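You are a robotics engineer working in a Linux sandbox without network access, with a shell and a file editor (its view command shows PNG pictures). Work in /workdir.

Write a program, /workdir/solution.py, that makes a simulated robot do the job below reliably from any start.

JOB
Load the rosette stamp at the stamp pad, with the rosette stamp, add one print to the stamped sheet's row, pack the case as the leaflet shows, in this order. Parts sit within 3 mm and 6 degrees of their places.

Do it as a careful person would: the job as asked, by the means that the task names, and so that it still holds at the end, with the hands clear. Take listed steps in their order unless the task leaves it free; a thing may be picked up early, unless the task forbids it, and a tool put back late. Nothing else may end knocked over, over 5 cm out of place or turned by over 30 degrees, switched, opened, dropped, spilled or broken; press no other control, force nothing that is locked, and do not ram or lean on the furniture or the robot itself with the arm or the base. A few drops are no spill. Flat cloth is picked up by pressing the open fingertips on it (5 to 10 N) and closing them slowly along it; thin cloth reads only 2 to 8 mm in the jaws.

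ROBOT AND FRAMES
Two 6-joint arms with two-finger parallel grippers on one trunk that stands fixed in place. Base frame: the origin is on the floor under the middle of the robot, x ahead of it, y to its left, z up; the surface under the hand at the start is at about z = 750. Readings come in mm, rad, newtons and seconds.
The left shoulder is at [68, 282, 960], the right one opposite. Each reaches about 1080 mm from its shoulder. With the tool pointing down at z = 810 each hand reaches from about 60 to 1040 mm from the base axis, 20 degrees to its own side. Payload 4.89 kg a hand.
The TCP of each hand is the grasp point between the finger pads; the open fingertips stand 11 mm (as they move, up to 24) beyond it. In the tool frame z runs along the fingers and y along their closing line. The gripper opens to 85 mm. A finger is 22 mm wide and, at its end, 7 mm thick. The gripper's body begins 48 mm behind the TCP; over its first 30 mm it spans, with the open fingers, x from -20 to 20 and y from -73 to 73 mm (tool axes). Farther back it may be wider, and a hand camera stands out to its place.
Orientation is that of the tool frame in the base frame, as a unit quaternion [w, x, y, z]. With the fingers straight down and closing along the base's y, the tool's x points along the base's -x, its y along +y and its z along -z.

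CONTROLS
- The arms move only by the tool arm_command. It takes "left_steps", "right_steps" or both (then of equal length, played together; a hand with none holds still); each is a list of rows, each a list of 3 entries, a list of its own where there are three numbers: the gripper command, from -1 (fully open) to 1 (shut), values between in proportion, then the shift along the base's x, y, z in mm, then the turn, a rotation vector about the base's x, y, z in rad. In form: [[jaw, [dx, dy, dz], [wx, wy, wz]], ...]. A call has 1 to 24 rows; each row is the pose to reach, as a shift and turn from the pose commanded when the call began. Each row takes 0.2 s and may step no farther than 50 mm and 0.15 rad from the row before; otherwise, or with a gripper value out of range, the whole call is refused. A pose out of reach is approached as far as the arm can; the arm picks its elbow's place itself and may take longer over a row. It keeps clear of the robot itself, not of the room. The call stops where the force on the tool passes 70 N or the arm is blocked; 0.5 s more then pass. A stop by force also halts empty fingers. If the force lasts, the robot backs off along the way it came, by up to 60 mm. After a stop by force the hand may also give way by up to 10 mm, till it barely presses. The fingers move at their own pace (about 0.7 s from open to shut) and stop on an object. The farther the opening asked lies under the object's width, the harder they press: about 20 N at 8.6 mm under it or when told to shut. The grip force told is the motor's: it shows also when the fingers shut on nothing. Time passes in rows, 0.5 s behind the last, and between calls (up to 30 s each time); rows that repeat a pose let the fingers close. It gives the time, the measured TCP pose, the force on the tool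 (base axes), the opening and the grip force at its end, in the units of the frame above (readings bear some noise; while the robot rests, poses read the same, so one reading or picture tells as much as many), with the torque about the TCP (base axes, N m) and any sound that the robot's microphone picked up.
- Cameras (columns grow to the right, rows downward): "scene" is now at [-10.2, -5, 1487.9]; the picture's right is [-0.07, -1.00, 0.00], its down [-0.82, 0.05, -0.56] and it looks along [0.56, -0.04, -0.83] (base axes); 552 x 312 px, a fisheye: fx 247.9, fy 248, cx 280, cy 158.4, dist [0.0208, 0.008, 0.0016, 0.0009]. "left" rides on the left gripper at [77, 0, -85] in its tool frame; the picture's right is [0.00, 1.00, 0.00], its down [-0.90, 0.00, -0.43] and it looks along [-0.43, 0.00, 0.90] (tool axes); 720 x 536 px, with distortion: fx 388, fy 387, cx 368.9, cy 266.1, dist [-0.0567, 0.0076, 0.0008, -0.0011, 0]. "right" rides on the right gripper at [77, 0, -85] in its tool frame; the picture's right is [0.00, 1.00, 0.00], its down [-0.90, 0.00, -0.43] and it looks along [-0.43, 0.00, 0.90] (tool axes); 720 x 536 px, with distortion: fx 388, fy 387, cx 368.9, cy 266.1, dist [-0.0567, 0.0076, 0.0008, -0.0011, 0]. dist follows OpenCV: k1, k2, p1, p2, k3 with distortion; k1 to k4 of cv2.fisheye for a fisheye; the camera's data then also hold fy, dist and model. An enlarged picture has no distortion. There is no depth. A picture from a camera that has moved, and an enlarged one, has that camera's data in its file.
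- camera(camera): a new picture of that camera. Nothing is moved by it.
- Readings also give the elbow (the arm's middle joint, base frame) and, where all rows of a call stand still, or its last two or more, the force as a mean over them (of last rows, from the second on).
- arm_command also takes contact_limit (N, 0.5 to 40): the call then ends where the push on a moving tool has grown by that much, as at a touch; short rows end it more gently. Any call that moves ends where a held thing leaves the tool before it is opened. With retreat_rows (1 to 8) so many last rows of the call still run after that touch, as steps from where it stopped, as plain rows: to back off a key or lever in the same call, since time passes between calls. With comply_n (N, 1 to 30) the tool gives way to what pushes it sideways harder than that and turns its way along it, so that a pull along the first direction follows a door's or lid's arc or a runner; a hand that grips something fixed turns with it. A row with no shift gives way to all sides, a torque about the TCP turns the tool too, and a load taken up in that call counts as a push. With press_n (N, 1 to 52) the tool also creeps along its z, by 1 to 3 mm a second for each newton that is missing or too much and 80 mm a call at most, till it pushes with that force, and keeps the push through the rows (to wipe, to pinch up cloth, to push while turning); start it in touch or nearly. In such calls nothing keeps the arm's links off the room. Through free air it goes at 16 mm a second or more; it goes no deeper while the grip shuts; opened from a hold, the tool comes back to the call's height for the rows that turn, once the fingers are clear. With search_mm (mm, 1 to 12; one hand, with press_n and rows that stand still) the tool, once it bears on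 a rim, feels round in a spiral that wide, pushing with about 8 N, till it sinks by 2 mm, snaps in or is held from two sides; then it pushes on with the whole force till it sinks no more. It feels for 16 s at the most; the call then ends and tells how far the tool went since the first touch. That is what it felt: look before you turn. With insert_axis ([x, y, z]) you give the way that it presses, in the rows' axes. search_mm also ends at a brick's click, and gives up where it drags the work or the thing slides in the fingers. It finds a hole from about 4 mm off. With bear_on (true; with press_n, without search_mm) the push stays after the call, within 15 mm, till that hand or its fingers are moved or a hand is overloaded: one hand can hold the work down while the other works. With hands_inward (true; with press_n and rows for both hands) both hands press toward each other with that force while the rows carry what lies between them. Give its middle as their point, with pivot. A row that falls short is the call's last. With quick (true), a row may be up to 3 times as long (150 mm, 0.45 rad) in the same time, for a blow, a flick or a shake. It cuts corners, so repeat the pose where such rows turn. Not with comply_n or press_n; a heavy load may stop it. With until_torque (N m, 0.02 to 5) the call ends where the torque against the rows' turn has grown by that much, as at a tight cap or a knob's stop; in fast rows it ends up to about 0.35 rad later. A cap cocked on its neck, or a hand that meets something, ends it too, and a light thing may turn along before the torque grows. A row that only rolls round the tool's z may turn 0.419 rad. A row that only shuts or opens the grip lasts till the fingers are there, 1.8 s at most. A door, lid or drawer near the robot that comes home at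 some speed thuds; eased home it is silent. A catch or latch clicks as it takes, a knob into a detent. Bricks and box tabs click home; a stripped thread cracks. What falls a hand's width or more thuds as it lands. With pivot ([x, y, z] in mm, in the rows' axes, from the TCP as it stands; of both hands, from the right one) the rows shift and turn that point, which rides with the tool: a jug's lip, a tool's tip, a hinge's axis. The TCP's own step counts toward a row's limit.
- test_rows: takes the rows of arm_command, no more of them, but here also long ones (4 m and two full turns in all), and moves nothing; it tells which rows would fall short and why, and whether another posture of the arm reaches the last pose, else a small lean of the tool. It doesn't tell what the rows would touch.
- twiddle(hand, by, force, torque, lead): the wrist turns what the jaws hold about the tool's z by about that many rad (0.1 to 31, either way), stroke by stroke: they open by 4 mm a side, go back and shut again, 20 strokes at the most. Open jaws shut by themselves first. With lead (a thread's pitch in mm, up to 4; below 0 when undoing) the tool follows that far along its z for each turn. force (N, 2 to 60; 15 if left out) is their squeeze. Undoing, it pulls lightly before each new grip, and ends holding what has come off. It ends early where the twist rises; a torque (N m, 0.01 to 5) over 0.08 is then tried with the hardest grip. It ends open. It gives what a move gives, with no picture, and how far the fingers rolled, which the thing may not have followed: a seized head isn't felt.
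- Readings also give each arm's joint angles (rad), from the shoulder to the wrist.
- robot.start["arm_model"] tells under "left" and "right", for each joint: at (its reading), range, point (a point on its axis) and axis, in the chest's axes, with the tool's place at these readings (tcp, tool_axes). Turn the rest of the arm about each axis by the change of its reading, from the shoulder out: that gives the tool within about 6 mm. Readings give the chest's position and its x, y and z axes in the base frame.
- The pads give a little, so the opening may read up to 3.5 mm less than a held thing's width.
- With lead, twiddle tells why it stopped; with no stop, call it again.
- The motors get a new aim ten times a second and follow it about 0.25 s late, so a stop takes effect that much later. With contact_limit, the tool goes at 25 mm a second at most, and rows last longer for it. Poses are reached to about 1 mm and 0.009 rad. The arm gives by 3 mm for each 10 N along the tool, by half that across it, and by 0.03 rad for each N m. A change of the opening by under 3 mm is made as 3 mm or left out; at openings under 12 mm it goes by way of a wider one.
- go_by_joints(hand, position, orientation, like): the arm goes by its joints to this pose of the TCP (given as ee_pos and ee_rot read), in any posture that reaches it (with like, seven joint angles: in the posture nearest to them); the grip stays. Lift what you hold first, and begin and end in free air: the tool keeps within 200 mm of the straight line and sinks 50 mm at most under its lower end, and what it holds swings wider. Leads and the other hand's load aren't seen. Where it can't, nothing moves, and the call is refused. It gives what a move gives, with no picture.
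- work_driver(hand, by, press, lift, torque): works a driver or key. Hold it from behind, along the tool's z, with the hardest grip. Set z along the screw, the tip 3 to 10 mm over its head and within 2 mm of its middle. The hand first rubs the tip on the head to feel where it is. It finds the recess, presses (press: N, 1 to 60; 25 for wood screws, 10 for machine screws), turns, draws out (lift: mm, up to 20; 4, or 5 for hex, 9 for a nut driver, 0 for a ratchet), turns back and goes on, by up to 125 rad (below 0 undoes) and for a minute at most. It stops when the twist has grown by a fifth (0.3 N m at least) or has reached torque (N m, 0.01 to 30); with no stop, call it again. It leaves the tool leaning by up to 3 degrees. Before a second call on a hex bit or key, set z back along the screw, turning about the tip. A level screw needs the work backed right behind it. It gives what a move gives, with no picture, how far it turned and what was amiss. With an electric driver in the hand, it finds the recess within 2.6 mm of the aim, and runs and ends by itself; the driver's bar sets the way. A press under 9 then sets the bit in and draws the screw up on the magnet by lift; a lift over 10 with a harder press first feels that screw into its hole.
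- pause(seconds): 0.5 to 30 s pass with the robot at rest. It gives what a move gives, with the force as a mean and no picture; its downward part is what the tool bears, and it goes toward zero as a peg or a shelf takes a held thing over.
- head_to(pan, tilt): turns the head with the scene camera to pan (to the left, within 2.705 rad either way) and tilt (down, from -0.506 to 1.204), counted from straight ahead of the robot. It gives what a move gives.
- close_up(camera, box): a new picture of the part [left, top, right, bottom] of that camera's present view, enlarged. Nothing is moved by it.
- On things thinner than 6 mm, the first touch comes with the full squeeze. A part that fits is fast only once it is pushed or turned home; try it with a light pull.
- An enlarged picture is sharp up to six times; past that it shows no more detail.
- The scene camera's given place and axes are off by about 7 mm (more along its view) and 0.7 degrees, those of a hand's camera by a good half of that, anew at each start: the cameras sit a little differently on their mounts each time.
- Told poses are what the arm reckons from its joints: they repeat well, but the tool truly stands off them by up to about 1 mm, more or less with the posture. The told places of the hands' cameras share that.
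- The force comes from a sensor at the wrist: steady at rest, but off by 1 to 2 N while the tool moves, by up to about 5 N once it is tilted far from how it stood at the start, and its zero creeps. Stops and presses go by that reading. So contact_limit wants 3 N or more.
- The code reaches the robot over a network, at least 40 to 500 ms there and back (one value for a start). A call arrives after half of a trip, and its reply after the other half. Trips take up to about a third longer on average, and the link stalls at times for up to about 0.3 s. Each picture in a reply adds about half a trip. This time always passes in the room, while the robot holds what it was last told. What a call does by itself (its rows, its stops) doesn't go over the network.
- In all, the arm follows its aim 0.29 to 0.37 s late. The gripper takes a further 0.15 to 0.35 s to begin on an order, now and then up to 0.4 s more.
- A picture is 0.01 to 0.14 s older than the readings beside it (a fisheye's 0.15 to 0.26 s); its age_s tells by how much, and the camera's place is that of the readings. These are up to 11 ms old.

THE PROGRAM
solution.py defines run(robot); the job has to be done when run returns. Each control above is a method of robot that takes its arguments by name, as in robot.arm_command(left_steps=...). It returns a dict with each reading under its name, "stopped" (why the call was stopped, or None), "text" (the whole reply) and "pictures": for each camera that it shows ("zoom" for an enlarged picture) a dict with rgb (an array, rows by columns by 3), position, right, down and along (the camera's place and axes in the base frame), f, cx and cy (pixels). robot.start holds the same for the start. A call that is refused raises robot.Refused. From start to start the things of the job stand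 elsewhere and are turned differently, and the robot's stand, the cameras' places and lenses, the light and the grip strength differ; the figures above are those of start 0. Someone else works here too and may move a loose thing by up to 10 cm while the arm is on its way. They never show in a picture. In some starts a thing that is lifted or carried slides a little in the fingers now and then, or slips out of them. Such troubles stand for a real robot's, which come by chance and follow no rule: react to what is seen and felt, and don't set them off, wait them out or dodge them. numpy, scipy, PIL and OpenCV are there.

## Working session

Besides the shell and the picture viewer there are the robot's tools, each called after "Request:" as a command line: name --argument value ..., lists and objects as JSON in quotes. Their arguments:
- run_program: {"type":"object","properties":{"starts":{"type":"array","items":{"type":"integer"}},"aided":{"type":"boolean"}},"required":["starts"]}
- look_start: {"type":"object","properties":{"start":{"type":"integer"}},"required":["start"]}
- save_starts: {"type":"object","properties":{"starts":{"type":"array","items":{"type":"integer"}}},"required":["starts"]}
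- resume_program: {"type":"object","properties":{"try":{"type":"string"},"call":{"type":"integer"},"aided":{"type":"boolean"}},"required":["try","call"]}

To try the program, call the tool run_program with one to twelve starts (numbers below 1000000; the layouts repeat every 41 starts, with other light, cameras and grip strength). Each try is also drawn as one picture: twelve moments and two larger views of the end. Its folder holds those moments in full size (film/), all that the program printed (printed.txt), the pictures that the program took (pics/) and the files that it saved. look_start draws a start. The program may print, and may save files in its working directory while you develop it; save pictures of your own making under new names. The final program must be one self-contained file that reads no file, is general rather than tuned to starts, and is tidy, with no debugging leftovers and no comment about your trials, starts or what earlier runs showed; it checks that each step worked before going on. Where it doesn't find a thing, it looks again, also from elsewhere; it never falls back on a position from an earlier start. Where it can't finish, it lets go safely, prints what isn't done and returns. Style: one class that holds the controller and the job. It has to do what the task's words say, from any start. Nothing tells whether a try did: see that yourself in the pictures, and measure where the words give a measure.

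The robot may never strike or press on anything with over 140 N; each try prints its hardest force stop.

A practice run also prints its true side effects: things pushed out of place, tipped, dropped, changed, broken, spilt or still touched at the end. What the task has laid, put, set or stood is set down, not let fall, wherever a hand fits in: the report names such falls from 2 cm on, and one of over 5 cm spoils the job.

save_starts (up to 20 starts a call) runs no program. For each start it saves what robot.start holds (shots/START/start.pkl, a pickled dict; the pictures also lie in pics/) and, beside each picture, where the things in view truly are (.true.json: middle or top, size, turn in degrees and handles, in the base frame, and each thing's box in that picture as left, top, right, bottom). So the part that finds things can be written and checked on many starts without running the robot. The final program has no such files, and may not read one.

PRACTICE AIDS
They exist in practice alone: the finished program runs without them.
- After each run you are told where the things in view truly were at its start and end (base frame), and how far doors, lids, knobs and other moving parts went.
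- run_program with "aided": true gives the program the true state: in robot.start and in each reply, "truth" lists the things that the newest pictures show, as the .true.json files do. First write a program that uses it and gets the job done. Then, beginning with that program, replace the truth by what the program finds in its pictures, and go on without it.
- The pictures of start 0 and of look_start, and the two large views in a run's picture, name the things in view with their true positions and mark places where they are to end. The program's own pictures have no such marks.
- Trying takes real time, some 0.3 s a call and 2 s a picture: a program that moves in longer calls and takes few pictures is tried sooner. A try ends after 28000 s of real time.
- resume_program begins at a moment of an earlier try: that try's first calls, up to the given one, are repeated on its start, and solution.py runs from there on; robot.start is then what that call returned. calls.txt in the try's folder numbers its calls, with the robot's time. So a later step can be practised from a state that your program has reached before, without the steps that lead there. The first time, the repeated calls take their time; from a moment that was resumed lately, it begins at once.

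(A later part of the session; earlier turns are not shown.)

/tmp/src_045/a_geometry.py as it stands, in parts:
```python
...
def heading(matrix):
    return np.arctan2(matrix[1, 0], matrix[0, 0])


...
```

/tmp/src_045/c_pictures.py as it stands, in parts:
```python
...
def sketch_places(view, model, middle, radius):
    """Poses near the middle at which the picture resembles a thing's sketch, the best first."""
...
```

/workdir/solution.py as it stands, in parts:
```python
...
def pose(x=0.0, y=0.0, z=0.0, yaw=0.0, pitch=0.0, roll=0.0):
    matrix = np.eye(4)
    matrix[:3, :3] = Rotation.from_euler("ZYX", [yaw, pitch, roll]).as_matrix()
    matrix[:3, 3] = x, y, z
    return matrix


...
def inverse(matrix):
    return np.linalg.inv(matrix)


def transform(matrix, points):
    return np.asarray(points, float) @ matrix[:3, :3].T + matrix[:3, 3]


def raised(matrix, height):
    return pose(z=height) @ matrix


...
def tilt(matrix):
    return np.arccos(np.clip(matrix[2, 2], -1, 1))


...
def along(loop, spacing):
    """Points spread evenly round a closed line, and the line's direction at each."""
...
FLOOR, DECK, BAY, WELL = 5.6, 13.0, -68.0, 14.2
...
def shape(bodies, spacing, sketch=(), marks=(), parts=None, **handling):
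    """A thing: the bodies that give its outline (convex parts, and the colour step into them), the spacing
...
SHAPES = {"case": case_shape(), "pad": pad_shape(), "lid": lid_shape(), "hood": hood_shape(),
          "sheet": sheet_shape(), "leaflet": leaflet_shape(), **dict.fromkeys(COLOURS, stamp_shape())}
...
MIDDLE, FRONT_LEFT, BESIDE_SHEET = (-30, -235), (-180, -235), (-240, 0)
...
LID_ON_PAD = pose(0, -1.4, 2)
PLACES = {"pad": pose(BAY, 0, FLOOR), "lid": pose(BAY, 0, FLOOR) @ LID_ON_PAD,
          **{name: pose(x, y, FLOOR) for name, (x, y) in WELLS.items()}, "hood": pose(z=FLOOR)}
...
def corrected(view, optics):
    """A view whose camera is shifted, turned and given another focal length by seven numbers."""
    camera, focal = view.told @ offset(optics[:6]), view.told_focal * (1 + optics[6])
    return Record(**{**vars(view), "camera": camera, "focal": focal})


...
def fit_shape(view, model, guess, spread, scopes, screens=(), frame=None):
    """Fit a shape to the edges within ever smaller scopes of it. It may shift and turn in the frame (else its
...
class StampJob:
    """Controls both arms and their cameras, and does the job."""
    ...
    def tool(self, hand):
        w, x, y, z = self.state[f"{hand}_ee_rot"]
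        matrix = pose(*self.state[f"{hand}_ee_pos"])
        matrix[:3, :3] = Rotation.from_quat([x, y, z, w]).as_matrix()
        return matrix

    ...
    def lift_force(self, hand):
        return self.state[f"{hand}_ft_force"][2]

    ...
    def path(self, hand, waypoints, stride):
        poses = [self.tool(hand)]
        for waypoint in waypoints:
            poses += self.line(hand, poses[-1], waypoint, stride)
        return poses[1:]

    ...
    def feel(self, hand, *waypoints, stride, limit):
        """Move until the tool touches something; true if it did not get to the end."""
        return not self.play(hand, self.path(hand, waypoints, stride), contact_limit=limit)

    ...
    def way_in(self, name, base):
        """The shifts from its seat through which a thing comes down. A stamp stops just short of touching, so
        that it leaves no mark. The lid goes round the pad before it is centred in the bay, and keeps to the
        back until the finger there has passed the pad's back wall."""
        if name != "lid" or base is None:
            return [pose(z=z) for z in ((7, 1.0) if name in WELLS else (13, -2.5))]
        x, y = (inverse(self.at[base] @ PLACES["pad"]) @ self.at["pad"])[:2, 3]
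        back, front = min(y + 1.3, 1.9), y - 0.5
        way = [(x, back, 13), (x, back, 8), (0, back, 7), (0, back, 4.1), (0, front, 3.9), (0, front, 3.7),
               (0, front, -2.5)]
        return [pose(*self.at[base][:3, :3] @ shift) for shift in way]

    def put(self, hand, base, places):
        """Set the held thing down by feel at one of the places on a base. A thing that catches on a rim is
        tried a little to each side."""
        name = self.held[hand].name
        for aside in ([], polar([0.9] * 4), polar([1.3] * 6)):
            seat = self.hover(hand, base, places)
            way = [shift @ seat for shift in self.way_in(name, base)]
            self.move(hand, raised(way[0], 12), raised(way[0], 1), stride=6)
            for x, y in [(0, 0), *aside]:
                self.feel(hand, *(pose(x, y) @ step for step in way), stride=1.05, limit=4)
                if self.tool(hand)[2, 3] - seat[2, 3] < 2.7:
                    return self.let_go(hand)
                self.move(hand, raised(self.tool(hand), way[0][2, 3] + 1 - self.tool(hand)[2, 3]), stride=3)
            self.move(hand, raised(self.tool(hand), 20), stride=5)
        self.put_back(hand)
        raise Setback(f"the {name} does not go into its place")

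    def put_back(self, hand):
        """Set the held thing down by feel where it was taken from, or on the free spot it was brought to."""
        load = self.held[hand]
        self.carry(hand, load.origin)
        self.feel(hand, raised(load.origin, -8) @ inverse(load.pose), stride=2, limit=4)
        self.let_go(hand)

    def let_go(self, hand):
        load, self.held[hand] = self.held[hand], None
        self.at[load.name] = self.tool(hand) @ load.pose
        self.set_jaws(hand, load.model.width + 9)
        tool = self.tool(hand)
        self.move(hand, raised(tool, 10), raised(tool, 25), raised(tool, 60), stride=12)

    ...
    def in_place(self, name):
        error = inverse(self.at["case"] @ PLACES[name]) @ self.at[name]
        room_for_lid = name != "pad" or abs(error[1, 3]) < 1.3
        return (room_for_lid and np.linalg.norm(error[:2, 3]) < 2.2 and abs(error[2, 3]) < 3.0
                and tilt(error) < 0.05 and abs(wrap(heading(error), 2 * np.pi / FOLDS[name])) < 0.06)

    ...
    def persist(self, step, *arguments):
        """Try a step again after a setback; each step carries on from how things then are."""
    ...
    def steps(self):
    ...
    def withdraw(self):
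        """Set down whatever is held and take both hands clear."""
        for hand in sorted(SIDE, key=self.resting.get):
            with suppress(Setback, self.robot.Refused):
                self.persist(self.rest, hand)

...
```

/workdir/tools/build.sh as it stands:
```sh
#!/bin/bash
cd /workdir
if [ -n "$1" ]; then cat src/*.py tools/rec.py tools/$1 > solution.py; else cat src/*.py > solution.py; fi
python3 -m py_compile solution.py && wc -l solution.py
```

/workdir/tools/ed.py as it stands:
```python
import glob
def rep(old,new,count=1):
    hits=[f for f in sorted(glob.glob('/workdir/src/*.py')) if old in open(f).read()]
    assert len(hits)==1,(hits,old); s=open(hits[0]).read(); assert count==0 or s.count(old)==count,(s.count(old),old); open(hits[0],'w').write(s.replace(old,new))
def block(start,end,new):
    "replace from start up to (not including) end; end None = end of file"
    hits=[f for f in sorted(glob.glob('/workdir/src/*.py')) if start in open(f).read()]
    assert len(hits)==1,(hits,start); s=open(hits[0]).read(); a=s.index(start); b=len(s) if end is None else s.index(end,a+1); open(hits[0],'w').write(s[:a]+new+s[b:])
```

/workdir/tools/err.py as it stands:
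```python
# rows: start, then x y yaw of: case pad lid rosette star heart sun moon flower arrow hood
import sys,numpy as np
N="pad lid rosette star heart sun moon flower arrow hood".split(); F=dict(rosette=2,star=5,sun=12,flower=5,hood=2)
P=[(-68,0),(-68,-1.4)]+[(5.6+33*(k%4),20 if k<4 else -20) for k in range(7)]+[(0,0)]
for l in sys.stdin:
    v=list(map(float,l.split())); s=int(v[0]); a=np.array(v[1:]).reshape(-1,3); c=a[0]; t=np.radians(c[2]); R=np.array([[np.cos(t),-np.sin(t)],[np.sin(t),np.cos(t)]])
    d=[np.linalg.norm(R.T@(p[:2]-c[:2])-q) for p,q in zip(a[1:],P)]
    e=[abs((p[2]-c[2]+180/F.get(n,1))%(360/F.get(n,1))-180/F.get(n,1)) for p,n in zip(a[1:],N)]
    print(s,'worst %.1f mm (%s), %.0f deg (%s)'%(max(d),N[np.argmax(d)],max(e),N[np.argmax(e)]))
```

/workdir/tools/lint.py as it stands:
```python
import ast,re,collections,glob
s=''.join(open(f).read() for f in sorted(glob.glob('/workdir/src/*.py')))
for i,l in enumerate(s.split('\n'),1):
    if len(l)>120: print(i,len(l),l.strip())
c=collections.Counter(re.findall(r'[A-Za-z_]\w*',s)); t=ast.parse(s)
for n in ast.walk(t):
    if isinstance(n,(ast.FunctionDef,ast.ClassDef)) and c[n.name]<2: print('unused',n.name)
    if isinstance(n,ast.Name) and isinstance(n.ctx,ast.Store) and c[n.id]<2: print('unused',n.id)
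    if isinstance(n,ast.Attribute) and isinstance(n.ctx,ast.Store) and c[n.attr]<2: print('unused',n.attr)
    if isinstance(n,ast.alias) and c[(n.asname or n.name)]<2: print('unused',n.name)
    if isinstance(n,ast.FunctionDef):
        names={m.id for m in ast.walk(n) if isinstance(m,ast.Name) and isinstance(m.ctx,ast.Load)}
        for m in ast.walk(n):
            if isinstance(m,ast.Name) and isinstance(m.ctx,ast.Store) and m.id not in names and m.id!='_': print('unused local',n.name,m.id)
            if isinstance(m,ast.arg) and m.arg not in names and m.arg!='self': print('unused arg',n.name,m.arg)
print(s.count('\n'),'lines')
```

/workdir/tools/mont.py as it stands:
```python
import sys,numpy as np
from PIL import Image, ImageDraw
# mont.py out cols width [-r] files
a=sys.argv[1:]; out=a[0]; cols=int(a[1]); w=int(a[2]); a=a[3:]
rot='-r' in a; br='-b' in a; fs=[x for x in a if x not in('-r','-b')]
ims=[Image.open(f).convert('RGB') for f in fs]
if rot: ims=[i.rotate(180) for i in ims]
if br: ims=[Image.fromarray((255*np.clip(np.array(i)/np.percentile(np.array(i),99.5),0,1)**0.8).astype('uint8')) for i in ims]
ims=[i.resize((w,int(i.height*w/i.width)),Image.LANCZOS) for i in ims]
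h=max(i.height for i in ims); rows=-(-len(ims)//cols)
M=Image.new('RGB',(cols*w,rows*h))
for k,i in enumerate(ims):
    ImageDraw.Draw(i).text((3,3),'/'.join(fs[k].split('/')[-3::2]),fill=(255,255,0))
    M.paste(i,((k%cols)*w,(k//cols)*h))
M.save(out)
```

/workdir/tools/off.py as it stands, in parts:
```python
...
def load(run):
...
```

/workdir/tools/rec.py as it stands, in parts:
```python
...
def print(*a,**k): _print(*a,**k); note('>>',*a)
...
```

View /tmp/m.png

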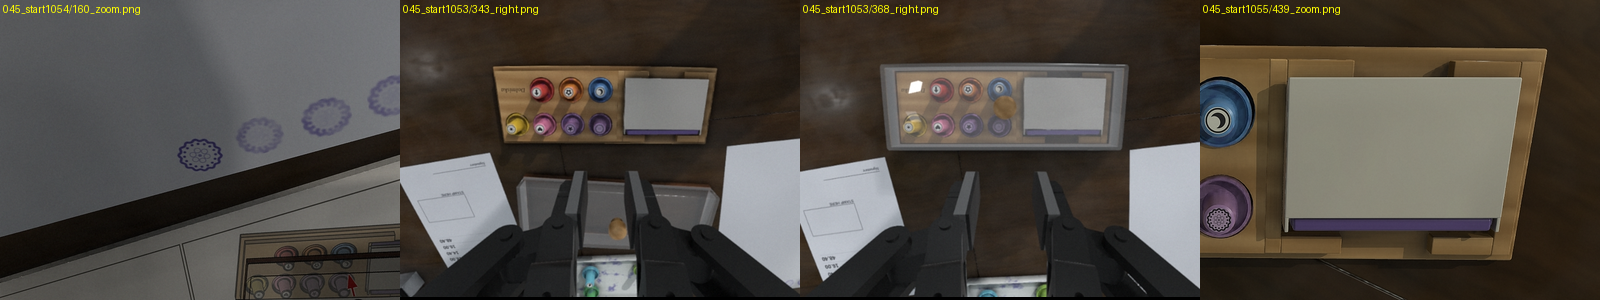

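```bash
cd /workdir && cat > tools/seat.py <<'E'
# seat.py picture case_x case_y case_yaw : pad and lid relative to the case, fitted in one picture
import sys,json,numpy as np,cv2
sys.path.insert(0,'/workdir')
import solution as S
def view(f):
    c=json.load(open(f[:-4]+'.json')); rgb=cv2.imread(f)[...,::-1].astype(np.float32)
    told=S.pose(*c['position']); told[:3,:3]=S.Rotation.from_matrix(np.array([c[k] for k in('right','down','along')]).T).as_matrix()
    v=S.corrected(S.Record(rgb=rgb,tool=told,told=told,told_focal=np.array([c['f'],c.get('fy',c['f'])]),centre=np.array([c['cx'],c['cy']]),distortion=c.get('dist',np.zeros(5))),np.zeros(7))
    v.clear=np.zeros(rgb.shape[:2],np.float32); v.clear[4:-4,4:-4]=1
    return v
x,y,t=map(float,sys.argv[1:4])
for f in sys.argv[4:]:
    v=view(f); case=S.pose(x,y,750,np.radians(t)); sc=np.geomspace(6,0.5,7)
    lid=case@S.PLACES['lid']
    case,q=S.fit_shape(v,S.SHAPES['case'],case,np.array([5,5,5,.01,.01,.05]),sc,[(S.SHAPES['lid'],lid)])
    sp=np.array([3,3,0.2,.002,.002,.05]); sc=np.geomspace(3,0.5,6)
    lid,ql=S.fit_shape(v,S.SHAPES['lid'],case@S.PLACES['lid'],sp,sc,[(S.SHAPES['case'],S.raised(case,-2))])
    pad,qp=S.fit_shape(v,S.SHAPES['pad'],lid@S.inverse(S.LID_ON_PAD),sp,sc,[(S.SHAPES['case'],S.raised(case,-2)),(S.SHAPES['lid'],lid)])
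    print(f[-25:],'case q %.2f'%q,*[(n,(S.inverse(case@S.PLACES[n])@w)[:3,3].round(2),round(k,2)) for n,w,k in(('lid',lid,ql),('pad',pad,qp))])
E
python3 tools/seat.py 559 -348 -64 runs/045_start1055/pics/{305,439}_zoom.png
```

```text
art1055/pics/305_zoom.png case q 0.99 ('lid', array([ 0.65, -1.93,  0.28]), np.float64(0.98)) ('pad', array([ 0.73, -2.14,  0.28]), np.float64(1.0))
art1055/pics/439_zoom.png case q 0.69 ('lid', array([ 0.57, -1.85,  0.16]), np.float64(0.98)) ('pad', array([ 0.68, -2.1 ,  0.16]), np.float64(1.0))
```

```bash
cd /workdir; sed -n 98,134p src/b_models.py; ls runs | head -16; for d in runs/00[1-6]*; do echo $d $(ls $d/pics/*.png | xargs -n1 basename | tr '\n' ' ' | cut -c1-330); done; cat start0/pics/000_scene.json | head -c 600
```

```text
def case_shape():
    parts = [prism(rectangle(256, 92), 0, FLOOR), prism(rectangle(144, 82, 51), FLOOR, DECK),
             prism(rectangle(8, 82, -119), FLOOR, DECK)]
    parts += [prism(rectangle(27, 8.5, x, y), FLOOR, DECK) for x, y in rectangle(67, 73.5, BAY)]
    bay = rectangle(84, 58, BAY)
    marks = [mark(bay, FLOOR + 0.2, BLUER, rectangle(92, 63, BAY))]
    sketch = [(rectangle(256, 92), WOOD), (bay, PURPLE)]
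    for name, (x, y) in WELLS.items():
        sketch.append((circle(WELL, x, y), np.multiply(COLOURS[name], 0.7)))
        if name != "rosette":
            marks += [mark(circle(radius, x, y), FLOOR + 0.2, step, circle(WELL - 1.5, x, y))
                      for radius, step in ((10.97, DARKER), (9.57, BRIGHTER))]
    outline = [parts[0], prism(rectangle(171, 82, 37.5), FLOOR, DECK), prism(rectangle(35, 82, -105.5), FLOOR, DECK)]
    return shape([(outline, WARMER)], 2.5, sketch, marks, parts)


def pad_shape():
    rims = [level(np.vstack([circle(radius, x, y, 16) for x, y in rectangle(80, 54)]), z)
            for radius, z in ((2.4, 0.4), (3, 1), (3, 12.3), (2.4, 12.9))]
    parts = [solid(*rims), prism(rectangle(83.4, 4.8, y=27.6), 10, 14.2)]
    felt = rectangle(81.25, 52.9, y=-1.3)
    grips = [pinch(60, x, 3.5, yaw, lean) for x, yaw, lean in product((0, -26, 26), turns(2), LEANS)]
    return shape([(parts, BLUER)], 1.5, [(rectangle(86, 60), PURPLE), (felt, (35, 32, 60))],
                 [mark(felt, 12.6, DARKER, rectangle(90, 60, y=-7))], width=60, grips=grips)


def lid_shape():
    """The lid has no back wall; it is gripped at an end, where its skirt stands out past the pad."""
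    parts = [prism(rectangle(91.1, 57, y=-3.05), 11.5, 12.6), prism(rectangle(91.1, 1.5, y=-30.8), 8.8, 12.6)]
    skirt = np.array([[31.5, 0], [31.5, 12.6], [-31.5, 12.6], [-31.5, 8.8], [-23.2, 0]])
    for x in (-44.8, 44.8):
        parts.append(solid(*(np.c_[np.full(len(skirt), x + half), skirt] for half in (-0.75, 0.75))))
    grips = [pose(yaw=end) @ pinch(63, 40.5 + 11 * np.cos(lean), 7, yaw, lean * np.cos(yaw))
             for end in turns(2) for yaw in turns(2) for lean in (0, 0.25, 0.45)]
    return shape([(parts, BRIGHTER)], 1.5, [(rectangle(91, 57, y=-3), WHITE)], width=63, grips=grips)

002_start1
005_start0
006_start0
007_start0
008_start0
009_start0
010_start0
011_start0
012_start0
013_start0
014_start0
014_start1
015_start1
016_start1
017_start1
018_start1
runs/002_start1 000_left.png 000_right.png 000_scene.png
runs/005_start0 000_left.png 000_right.png 000_scene.png 001_zoom.png 002_zoom.png 003_zoom.png 004_zoom.png 005_zoom.png 007_left.png
runs/006_start0 000_left.png 000_right.png 000_scene.png 002_left.png 003_zoom.png 004_zoom.png 005_zoom.png 006_zoom.png 007_zoom.png 008_zoom.png 009_zoom.png 010_zoom.png 012_zoom.png 016_left.png 017_zoom.png 018_zoom.png 020_left.png 021_zoom.png 022_zoom.png 025_right.png 026_zoom.png 027_zoom.png 029_right.png 031_right.png 032_zoom.png
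{"position": [-10.2, -5.0, 1487.9], "right": [-0.0663, -0.9978, 0.0], "down": [-0.825, 0.0548, -0.5624], "along": [0.5612, -0.0373, -0.8269], "f": 247.9, "cx": 280.0, "cy": 158.4, "fy": 248.0, "dist": [0.0208, 0.008, 0.0016, 0.0009], "model": "fisheye", "age_s": 0.2}
```

```bash
cd /workdir && d=runs/006_start0/pics; python3 tools/mont.py /tmp/m.png 4 360 -r $d/002_left.png $d/00[3-9]_zoom.png 2>/dev/null || python3 tools/mont.py /tmp/m.png 4 360 $d/002_left.png $d/00[3-9]_zoom.png
```

```text
(no output)
```

View /tmp/m.png

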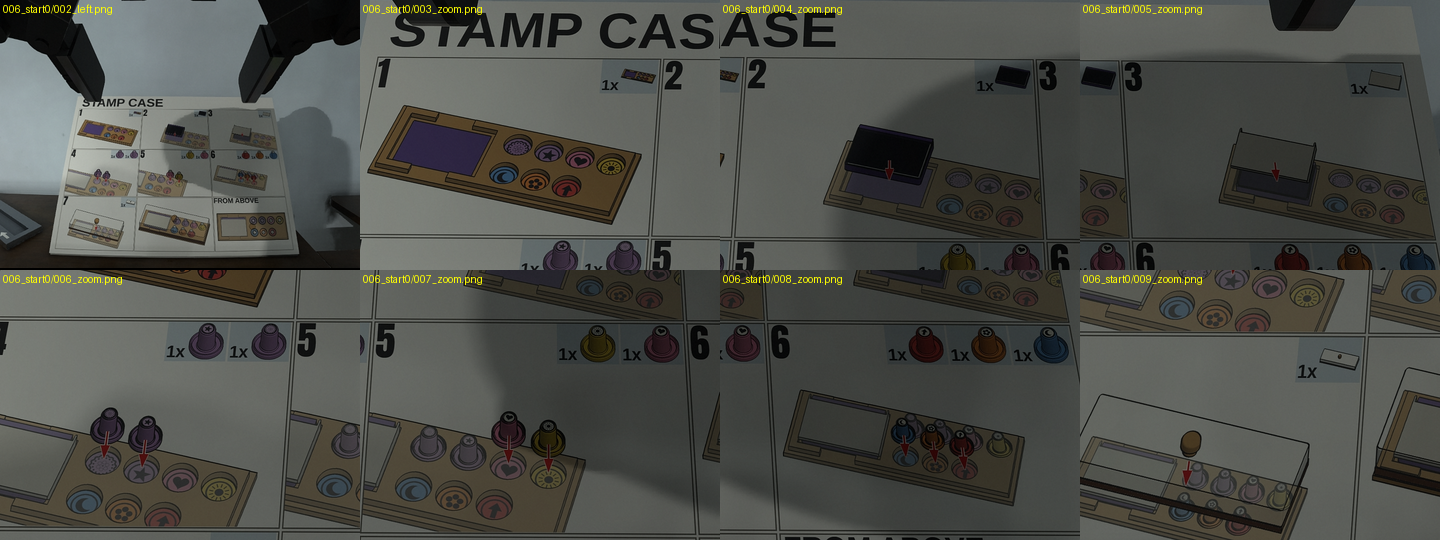

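```bash
cd /workdir && python3 - <<'E'
import cv2,numpy as np
im=cv2.imread('runs/006_start0/pics/012_zoom.png'); print(im.shape)
im=cv2.rotate(im,cv2.ROTATE_180); im=np.clip(im*(220/np.percentile(im,95)),0,255).astype('u1')
cv2.imwrite('/tmp/m.png',im)
E
```

```text
(540, 720, 3)
```

View /tmp/m.png

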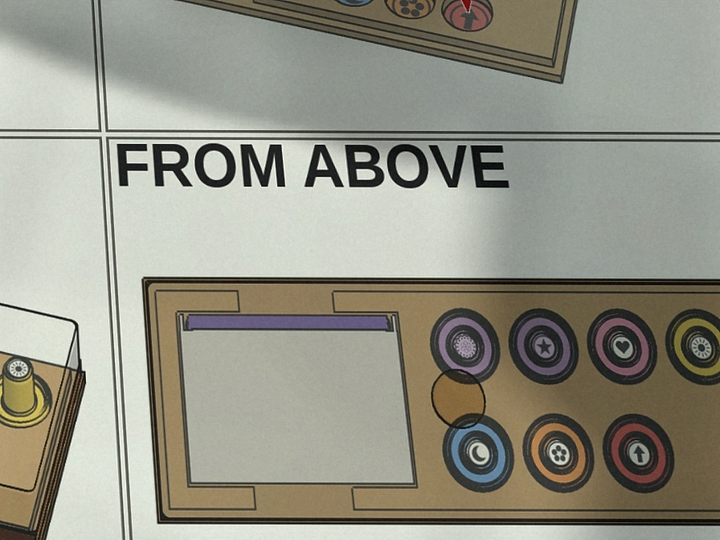

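```bash
cd /workdir && python3 - <<'E'
import cv2,numpy as np
from scipy.signal import find_peaks
im=cv2.rotate(cv2.imread('runs/006_start0/pics/012_zoom.png'),cv2.ROTATE_180).astype(float)
g=im.mean(2)
def lines(p):
    k,_=find_peaks(-p,prominence=4); return [round(i+0.5*(p[i-1]-p[i+1])/(p[i-1]-2*p[i]+p[i+1]),1) for i in k]
for x in (215,295,365):
    print(x,[float(v)+265 for v in lines(g[265:535,x-6:x+7].mean(1))])
for y in (360,400,450):
    print('y',y,[float(v)+135 for v in lines(g[y-1:y+2,135:430].mean(0))])
big=np.clip(im*(220/np.percentile(im,95)),0,255).astype('u1')
a=cv2.resize(big[272:345,135:430],None,fx=4,fy=4,interpolation=cv2.INTER_CUBIC); b=cv2.resize(big[465:530,145:440],None,fx=4,fy=4,interpolation=cv2.INTER_CUBIC)
cv2.imwrite('/tmp/m.png',np.vstack([a,b]))
E
```

```text
215 [277.9, 281.4, 290.3, 311.1, 314.5, 328.5, 332.3, 482.9, 486.3, 490.3, 508.8, 512.4, 518.6, 522.5]
295 [278.1, 281.6, 314.9, 328.7, 483.1, 509.2, 519.5, 522.7]
365 [278.4, 281.9, 290.9, 311.8, 315.1, 329.0, 333.2, 483.3, 486.9, 497.8, 509.2, 519.6, 522.9]
y 360 [147.4, 150.8, 159.1, 179.1, 180.9, 307.0, 325.1, 400.4, 402.2]
y 400 [150.1, 153.3, 161.9, 182.0, 183.8, 387.3, 405.1, 406.9]
y 450 [153.2, 156.4, 165.1, 185.2, 187.2, 412.4]
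```

View /tmp/m.png

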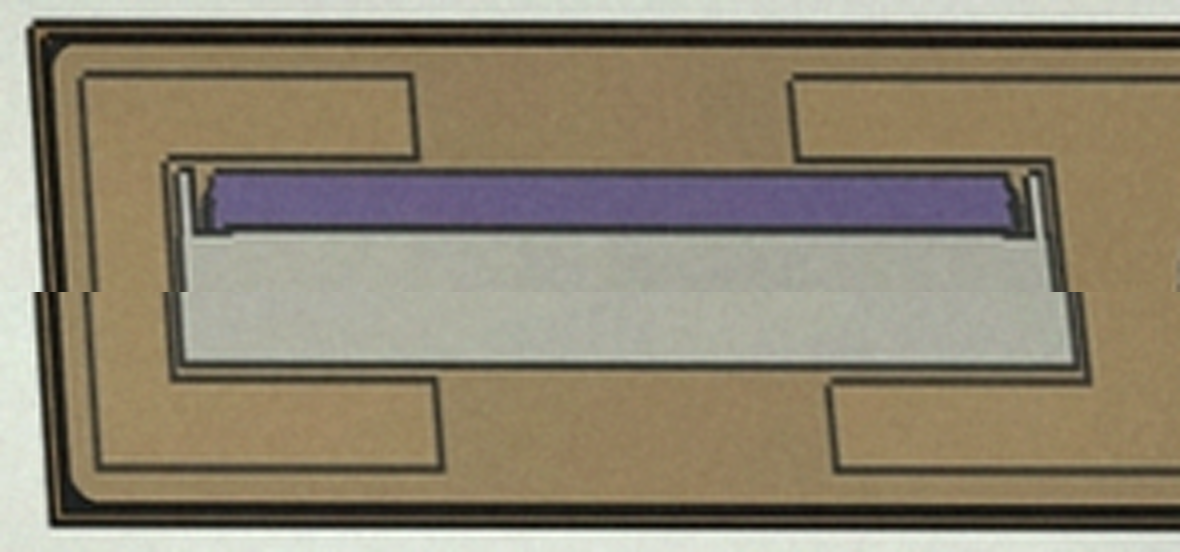

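```bash
cd /workdir; python3 - <<'E'
s=open('tools/seat.py').read()
s=s[:s.index("x,y,t=map")]+'''import glob
def seat(d):
    zs=sorted(glob.glob(d+'/pics/*_zoom.png')); f=zs[-8]; v=view(f)
    wide=view(max(g for g in glob.glob(d+'/pics/*_right.png')+glob.glob(d+'/pics/*_left.png') if g<f))
    e=wide.camera[:3,3]; a=wide.camera[:3,2]; q=e+a*(760-e[2])/a[2]; q[2]=750
    fits=[S.fit_shape(wide,S.SHAPES['case'],g@S.pose(yaw=t),np.array([9,9,.3,.002,.002,.1]),np.geomspace(8,0.5,7),[(S.SHAPES['lid'],g@S.pose(yaw=t)@S.pose(-68,0,7.5))]) for g in S.sketch_places(wide,S.SHAPES['case'],q,60)[:2] for t in (0,np.pi)]
    c=v.camera[:3,3]+v.camera[:3,:3]@np.r_[(np.array(v.rgb.shape[1::-1])/2-v.centre)/v.focal,1]*1; ray=c-v.camera[:3,3]; mid=v.camera[:3,3]+ray*(765-v.camera[2,3])/ray[2]
    case=min((w for w,k in fits),key=lambda w:np.linalg.norm((w@S.pose(-68))[:2,3]-mid[:2]))
    L,P=S.pose(-68,0,7.5),S.pose(-68,1.45,5.5)
    case,q=S.fit_shape(v,S.SHAPES['case'],case,np.array([3,3,3,.005,.005,.01]),np.geomspace(4,0.5,7),[(S.SHAPES['lid'],case@L)])
    sp=np.array([3,3,0.2,.002,.002,.05]); sc=np.geomspace(3.5,0.5,6)
    lid,ql=S.fit_shape(v,S.SHAPES['lid'],case@L@S.pose(y=-1),sp,sc,[(S.SHAPES['case'],S.raised(case,-2))])
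    pad,qp=S.fit_shape(v,S.SHAPES['pad'],lid@S.pose(0,1,-2),sp,sc,[(S.SHAPES['case'],S.raised(case,-2)),(S.SHAPES['lid'],lid)])
    out=d[-4:]+' q %.2f'%q
    for n,w,k,T in(('lid',lid,ql,L),('pad',pad,qp,P)):
        x=S.inverse(case@T)@w; out+=' | %s %5.1f %5.1f = %.1f mm %.0f deg q %.2f'%(n,x[0,3],x[1,3],np.linalg.norm(x[:2,3]),abs(np.degrees(S.heading(x))),k)
    return out
for d in sorted(glob.glob('/workdir/runs/'+sys.argv[1])):
    try: print(seat(d))
    except Exception as e: print(d[-4:],'?',repr(e)[:60])
'''
s=s.replace("# seat.py picture case_x case_y case_yaw : pad and lid relative to the case, fitted in one picture","# seat.py 'glob' : pad and lid relative to the LEAFLET's places, from the last lid close-up of each run")
open('tools/seat.py','w').write(s)
E
python3 tools/seat.py '045*'; python3 tools/seat.py '039*'
```

```text
1047 q 0.84 | lid   0.3  -1.0 = 1.1 mm 0 deg q 0.98 | pad   1.0  -0.9 = 1.3 mm 0 deg q 0.99
1048 q 0.68 | lid  -1.0  -1.3 = 1.6 mm 0 deg q 0.81 | pad  -1.2  -2.0 = 2.3 mm 0 deg q 0.98
1049 q 0.81 | lid   0.2  -1.1 = 1.1 mm 0 deg q 0.84 | pad   0.1  -1.1 = 1.1 mm 1 deg q 1.00
1050 q 0.67 | lid  -0.0  -1.3 = 1.3 mm 1 deg q 0.83 | pad   0.6  -1.5 = 1.6 mm 0 deg q 1.00
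1051 q 0.22 | lid  -2.3   1.9 = 3.0 mm 1 deg q 0.60 | pad  -1.8  -0.7 = 1.9 mm 1 deg q 0.82
1052 q 0.68 | lid  -0.1  -0.9 = 0.9 mm 0 deg q 0.58 | pad   0.3  -1.1 = 1.2 mm 0 deg q 0.89
1053 q 0.66 | lid   0.2  -1.9 = 2.0 mm 0 deg q 0.98 | pad   0.2  -1.8 = 1.8 mm 1 deg q 0.99
1054 q 0.81 | lid   0.2  -1.1 = 1.2 mm 0 deg q 0.98 | pad   1.0  -1.2 = 1.5 mm 0 deg q 1.00
1055 q 0.63 | lid   3.9  -3.3 = 5.1 mm 1 deg q 0.96 | pad   4.1  -3.5 = 5.4 mm 1 deg q 1.00
1056 q 0.53 | lid  -1.4  -0.2 = 1.4 mm 0 deg q 0.63 | pad  -1.4  -2.9 = 3.2 mm 1 deg q 0.00
1057 q 0.72 | lid  -4.3  -0.9 = 4.4 mm 0 deg q 0.56 | pad  -4.4   0.5 = 4.5 mm 0 deg q 0.90
1058 q 0.84 | lid  -0.5  -0.2 = 0.6 mm 0 deg q 0.83 | pad   0.1  -0.1 = 0.1 mm 0 deg q 0.98
1035 q 0.72 | lid   3.0  -2.0 = 3.6 mm 0 deg q 0.96 | pad   4.1  -2.0 = 4.6 mm 0 deg q 1.00
1036 q 0.62 | lid   0.0  -1.2 = 1.2 mm 0 deg q 0.75 | pad   0.5   0.0 = 0.5 mm 0 deg q 0.91
1037 q 0.83 | lid   0.1  -1.8 = 1.8 mm 0 deg q 0.94 | pad   0.6  -1.6 = 1.7 mm 1 deg q 1.00
1038 q 0.68 | lid  -0.7  -2.4 = 2.5 mm 0 deg q 0.92 | pad   0.3  -2.5 = 2.6 mm 0 deg q 1.00
1039 q 0.71 | lid  -0.3  -1.0 = 1.1 mm 0 deg q 0.86 | pad   0.9  -1.3 = 1.6 mm 0 deg q 0.98
1040 q 0.83 | lid   0.2  -1.4 = 1.4 mm 0 deg q 0.95 | pad   0.3  -1.8 = 1.8 mm 0 deg q 1.00
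1041 q 0.87 | lid  -0.6  -1.7 = 1.8 mm 0 deg q 0.84 | pad   0.4  -1.8 = 1.9 mm 0 deg q 1.00
1042 q 0.88 | lid  -0.2  -1.6 = 1.7 mm 0 deg q 0.98 | pad   0.5  -1.6 = 1.6 mm 0 deg q 1.00
1043 q 0.85 | lid  -1.1  -2.2 = 2.4 mm 0 deg q 0.83 | pad  -0.4  -2.2 = 2.2 mm 0 deg q 1.00
1044 q 0.84 | lid  -0.1  -0.4 = 0.4 mm 0 deg q 0.97 | pad   0.1  -0.6 = 0.7 mm 0 deg q 1.00
1045 q 0.87 | lid   0.0  -2.0 = 2.0 mm 0 deg q 0.97 | pad   0.5  -1.8 = 1.8 mm 0 deg q 1.00
1046 q 0.66 | lid  -3.2  -1.0 = 3.3 mm 0 deg q 0.77 | pad  -2.7  -1.1 = 2.9 mm 0 deg q 0.83
```

```bash
cd /workdir && python3 - <<'E'
s=open('tools/seat.py').read()
s=s.replace("case,q=S.fit_shape(v,S.SHAPES['case'],case,np.array([3,3,3,.005,.005,.01]),np.geomspace(4,0.5,7),[(S.SHAPES['lid'],case@L)])",
"scr=[(S.SHAPES[n],case@S.PLACES[n]) for n in ('lid',*S.WELLS)]\n    case,q=S.fit_shape(wide,S.SHAPES['case'],case,np.array([5,5,8,.008,.008,.02]),np.geomspace(5,0.5,8),scr)")
open('tools/seat.py','w').write(s)
E
python3 tools/seat.py '045*'; grep -n 'PLACES\b' src/*.py | cut -c1-170
```

```text
1047 q 0.86 | lid   0.0  -0.7 = 0.7 mm 0 deg q 0.98 | pad   0.7  -0.8 = 1.0 mm 0 deg q 1.00
1048 q 0.98 | lid  -0.6  -1.5 = 1.6 mm 0 deg q 0.82 | pad  -1.0  -2.3 = 2.5 mm 0 deg q 0.98
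1049 q 0.96 | lid  -0.0  -0.8 = 0.8 mm 0 deg q 0.84 | pad  -0.1  -0.8 = 0.8 mm 1 deg q 1.00
1050 q 0.85 | lid  -0.1  -1.0 = 1.0 mm 1 deg q 0.95 | pad   0.3  -1.2 = 1.3 mm 0 deg q 1.00
1051 q 0.82 | lid   0.7   0.1 = 0.7 mm 0 deg q 0.96 | pad   0.3  -0.3 = 0.4 mm 0 deg q 1.00
1052 q 0.96 | lid   0.2  -0.7 = 0.7 mm 0 deg q 0.98 | pad   0.0  -0.9 = 0.9 mm 0 deg q 1.00
1053 q 0.76 | lid   0.1  -1.6 = 1.6 mm 0 deg q 0.98 | pad   0.2  -1.5 = 1.5 mm 1 deg q 0.99
1054 q 0.84 | lid   0.1  -0.8 = 0.8 mm 0 deg q 0.98 | pad   0.9  -0.9 = 1.3 mm 0 deg q 1.00
1055 q 0.94 | lid   0.4  -3.0 = 3.1 mm 1 deg q 0.92 | pad   0.6  -3.3 = 3.4 mm 1 deg q 1.00
1056 q 0.77 | lid   0.1  -2.9 = 2.9 mm 0 deg q 0.84 | pad   0.4  -3.6 = 3.6 mm 1 deg q 0.87
1057 q 0.76 | lid  -4.5  -0.6 = 4.6 mm 0 deg q 0.56 | pad  -4.6   0.8 = 4.7 mm 0 deg q 0.90
1058 q 0.86 | lid  -0.6   0.1 = 0.6 mm 0 deg q 0.83 | pad   0.0   0.2 = 0.2 mm 0 deg q 0.98
src/b_models.py:207:PLACES = {"pad": pose(BAY, 0, FLOOR), "lid": pose(BAY, 0, FLOOR) @ LID_ON_PAD,
src/b_models.py:210:FOLDS = {**dict.fromkeys(PLACES, 1), "rosette": 2, "star": 5, "sun": 12, "flower": 5, "hood": 2}
src/d_controller.py:200:            screens += [(SHAPES[part], guess @ PLACES[part]) for part in self.packed]
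src/e_finding.py:21:        if name in PLACES and self.over_case(where[None, :3, 3]):
src/e_finding.py:22:            return [DESK + PLACES[name][2, 3], DESK + DECK]
src/f_handling.py:8:            things += [(SHAPES["lid"], self.at["case"] @ PLACES["lid"])]
src/f_handling.py:131:        x, y = (inverse(self.at[base] @ PLACES["pad"]) @ self.at["pad"])[:2, 3]
src/g_job.py:133:        error = inverse(self.at["case"] @ PLACES[name]) @ self.at[name]
src/g_job.py:141:        station = "case", [PLACES[name] @ pose(yaw=turn) for turn in turns(FOLDS[name])]
```

```bash
cd /workdir; sed -i 's/P=\[(-68,0),(-68,-1.4)\]/P=[(-68,1.45),(-68,0)]/' tools/err.py; grep -n "^GIVE\|GIVE =" src/*.py; cat > /tmp/e.py <<'E'
from ed import *
rep('''PLACES = {"pad": pose(BAY, 0, FLOOR), "lid": pose(BAY, 0, FLOOR) @ LID_ON_PAD,
''','''# The pad is set down in the middle of its bay; the lid then slides it back until the two are centred together.
PLACES = {"pad": pose(BAY, 0, FLOOR), "lid": pose(BAY, 0, FLOOR + LID_ON_PAD[2, 3]),
''')
rep('''        back, front = min(y + 1.3, 1.9), y - 0.5
''','''        back, front = min(y - 0.1, 0.5), y - 1.9
''')
rep('''                if self.tool(hand)[2, 3] - seat[2, 3] < 2.7:
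                    return self.let_go(hand)
''','''                if self.tool(hand)[2, 3] - seat[2, 3] < 2.7:
                    if name == "lid" and base:
                        self.slide_home(hand, seat)
                    return self.let_go(hand)
''')
rep('''    def put_back(self, hand):
''','''    def slide_home(self, hand, seat):
        """Ease the lid off the pad and slide it back in the bay; its lip takes the pad along."""
        eased = raised(self.tool(hand), 1.0)
        home = pose(*0.6 * self.at["case"][:3, 1]) @ raised(seat, eased[2, 3] - seat[2, 3])
        self.feel(hand, eased, home, stride=1.05, limit=4)

    def put_back(self, hand):
''')
rep('''        room_for_lid = name != "pad" or abs(error[1, 3]) < 1.3
        return (room_for_lid and np''','''        front, back = {"pad": (-1.3, 1.3), "lid": (-1.0, 2.2)}.get(name, (-2.2, 2.2))
        return (front < error[1, 3] < back and np''')
E
cd tools && PYTHONPATH=. python3 /tmp/e.py; cd .. && tools/build.sh && python3 tools/lint.py; cat > tools/lidtest.py <<'E'


def run(robot):
    job = StampJob(robot)
    slide = job.slide_home
    notes = []

    def traced(hand, seat):
        def rel():
            return (job.at["case"][:3, :3].T @ (job.tool(hand) - seat)[:3, 3]).round(1).tolist()
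        a, fa = rel(), job.lift_force(hand) - job.free
        slide(hand, seat)
        notes.append(f"{a} {fa:.1f}N -> {rel()} {job.lift_force(hand) - job.free:.1f}N{' STOP' if job.state['stopped'] else ''}")
    job.slide_home = traced
    hover = job.hover

    def hovered(hand, *a):
        seat = hover(hand, *a)
        job.free = job.lift_force(hand)
        return seat
    job.hover = hovered
    for title, *step in job.steps():
        if "print" not in title:
            job.persist(*step)
        if title.startswith("bring"):
            break
    for k in range(3):
        job.persist(job.pack, "pad")
        job.persist(job.pack, "lid")
        error = inverse(job.at["case"] @ PLACES["lid"]) @ job.at["lid"]
        hand = "left" if job.resting["right"] else "right"
        truth = {t["name"]: t for t in robot.camera(camera=hand)["truth"]}
        out = ""
        if "stamp case" in truth:
            case = pose(*truth["stamp case"]["centre"][:2], 750, heading(job.at["case"]))
            for name, y in (("stamp pad", 1.45), ("stamp pad lid", 0)):
                if name in truth:
                    out += f" {name[-3:]} {(transform(inverse(case), truth[name]['centre']) - [BAY, y, 0]).round(1).tolist()}"
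        print(notes[-1], "seen", error[:3, 3].round(1).tolist(), f"{tilt(error):.2f}", "true" + out)
        if k < 2:
            job.persist(job.set_aside, "lid", FRONT_LEFT)
    job.withdraw()
E
cat src/*.py tools/lidtest.py > solution.py; python3 -m py_compile solution.py
```

```text
src/b_models.py:15:GIVE = 0.5
1496 solution.py
unused __init__
1496 lines
```

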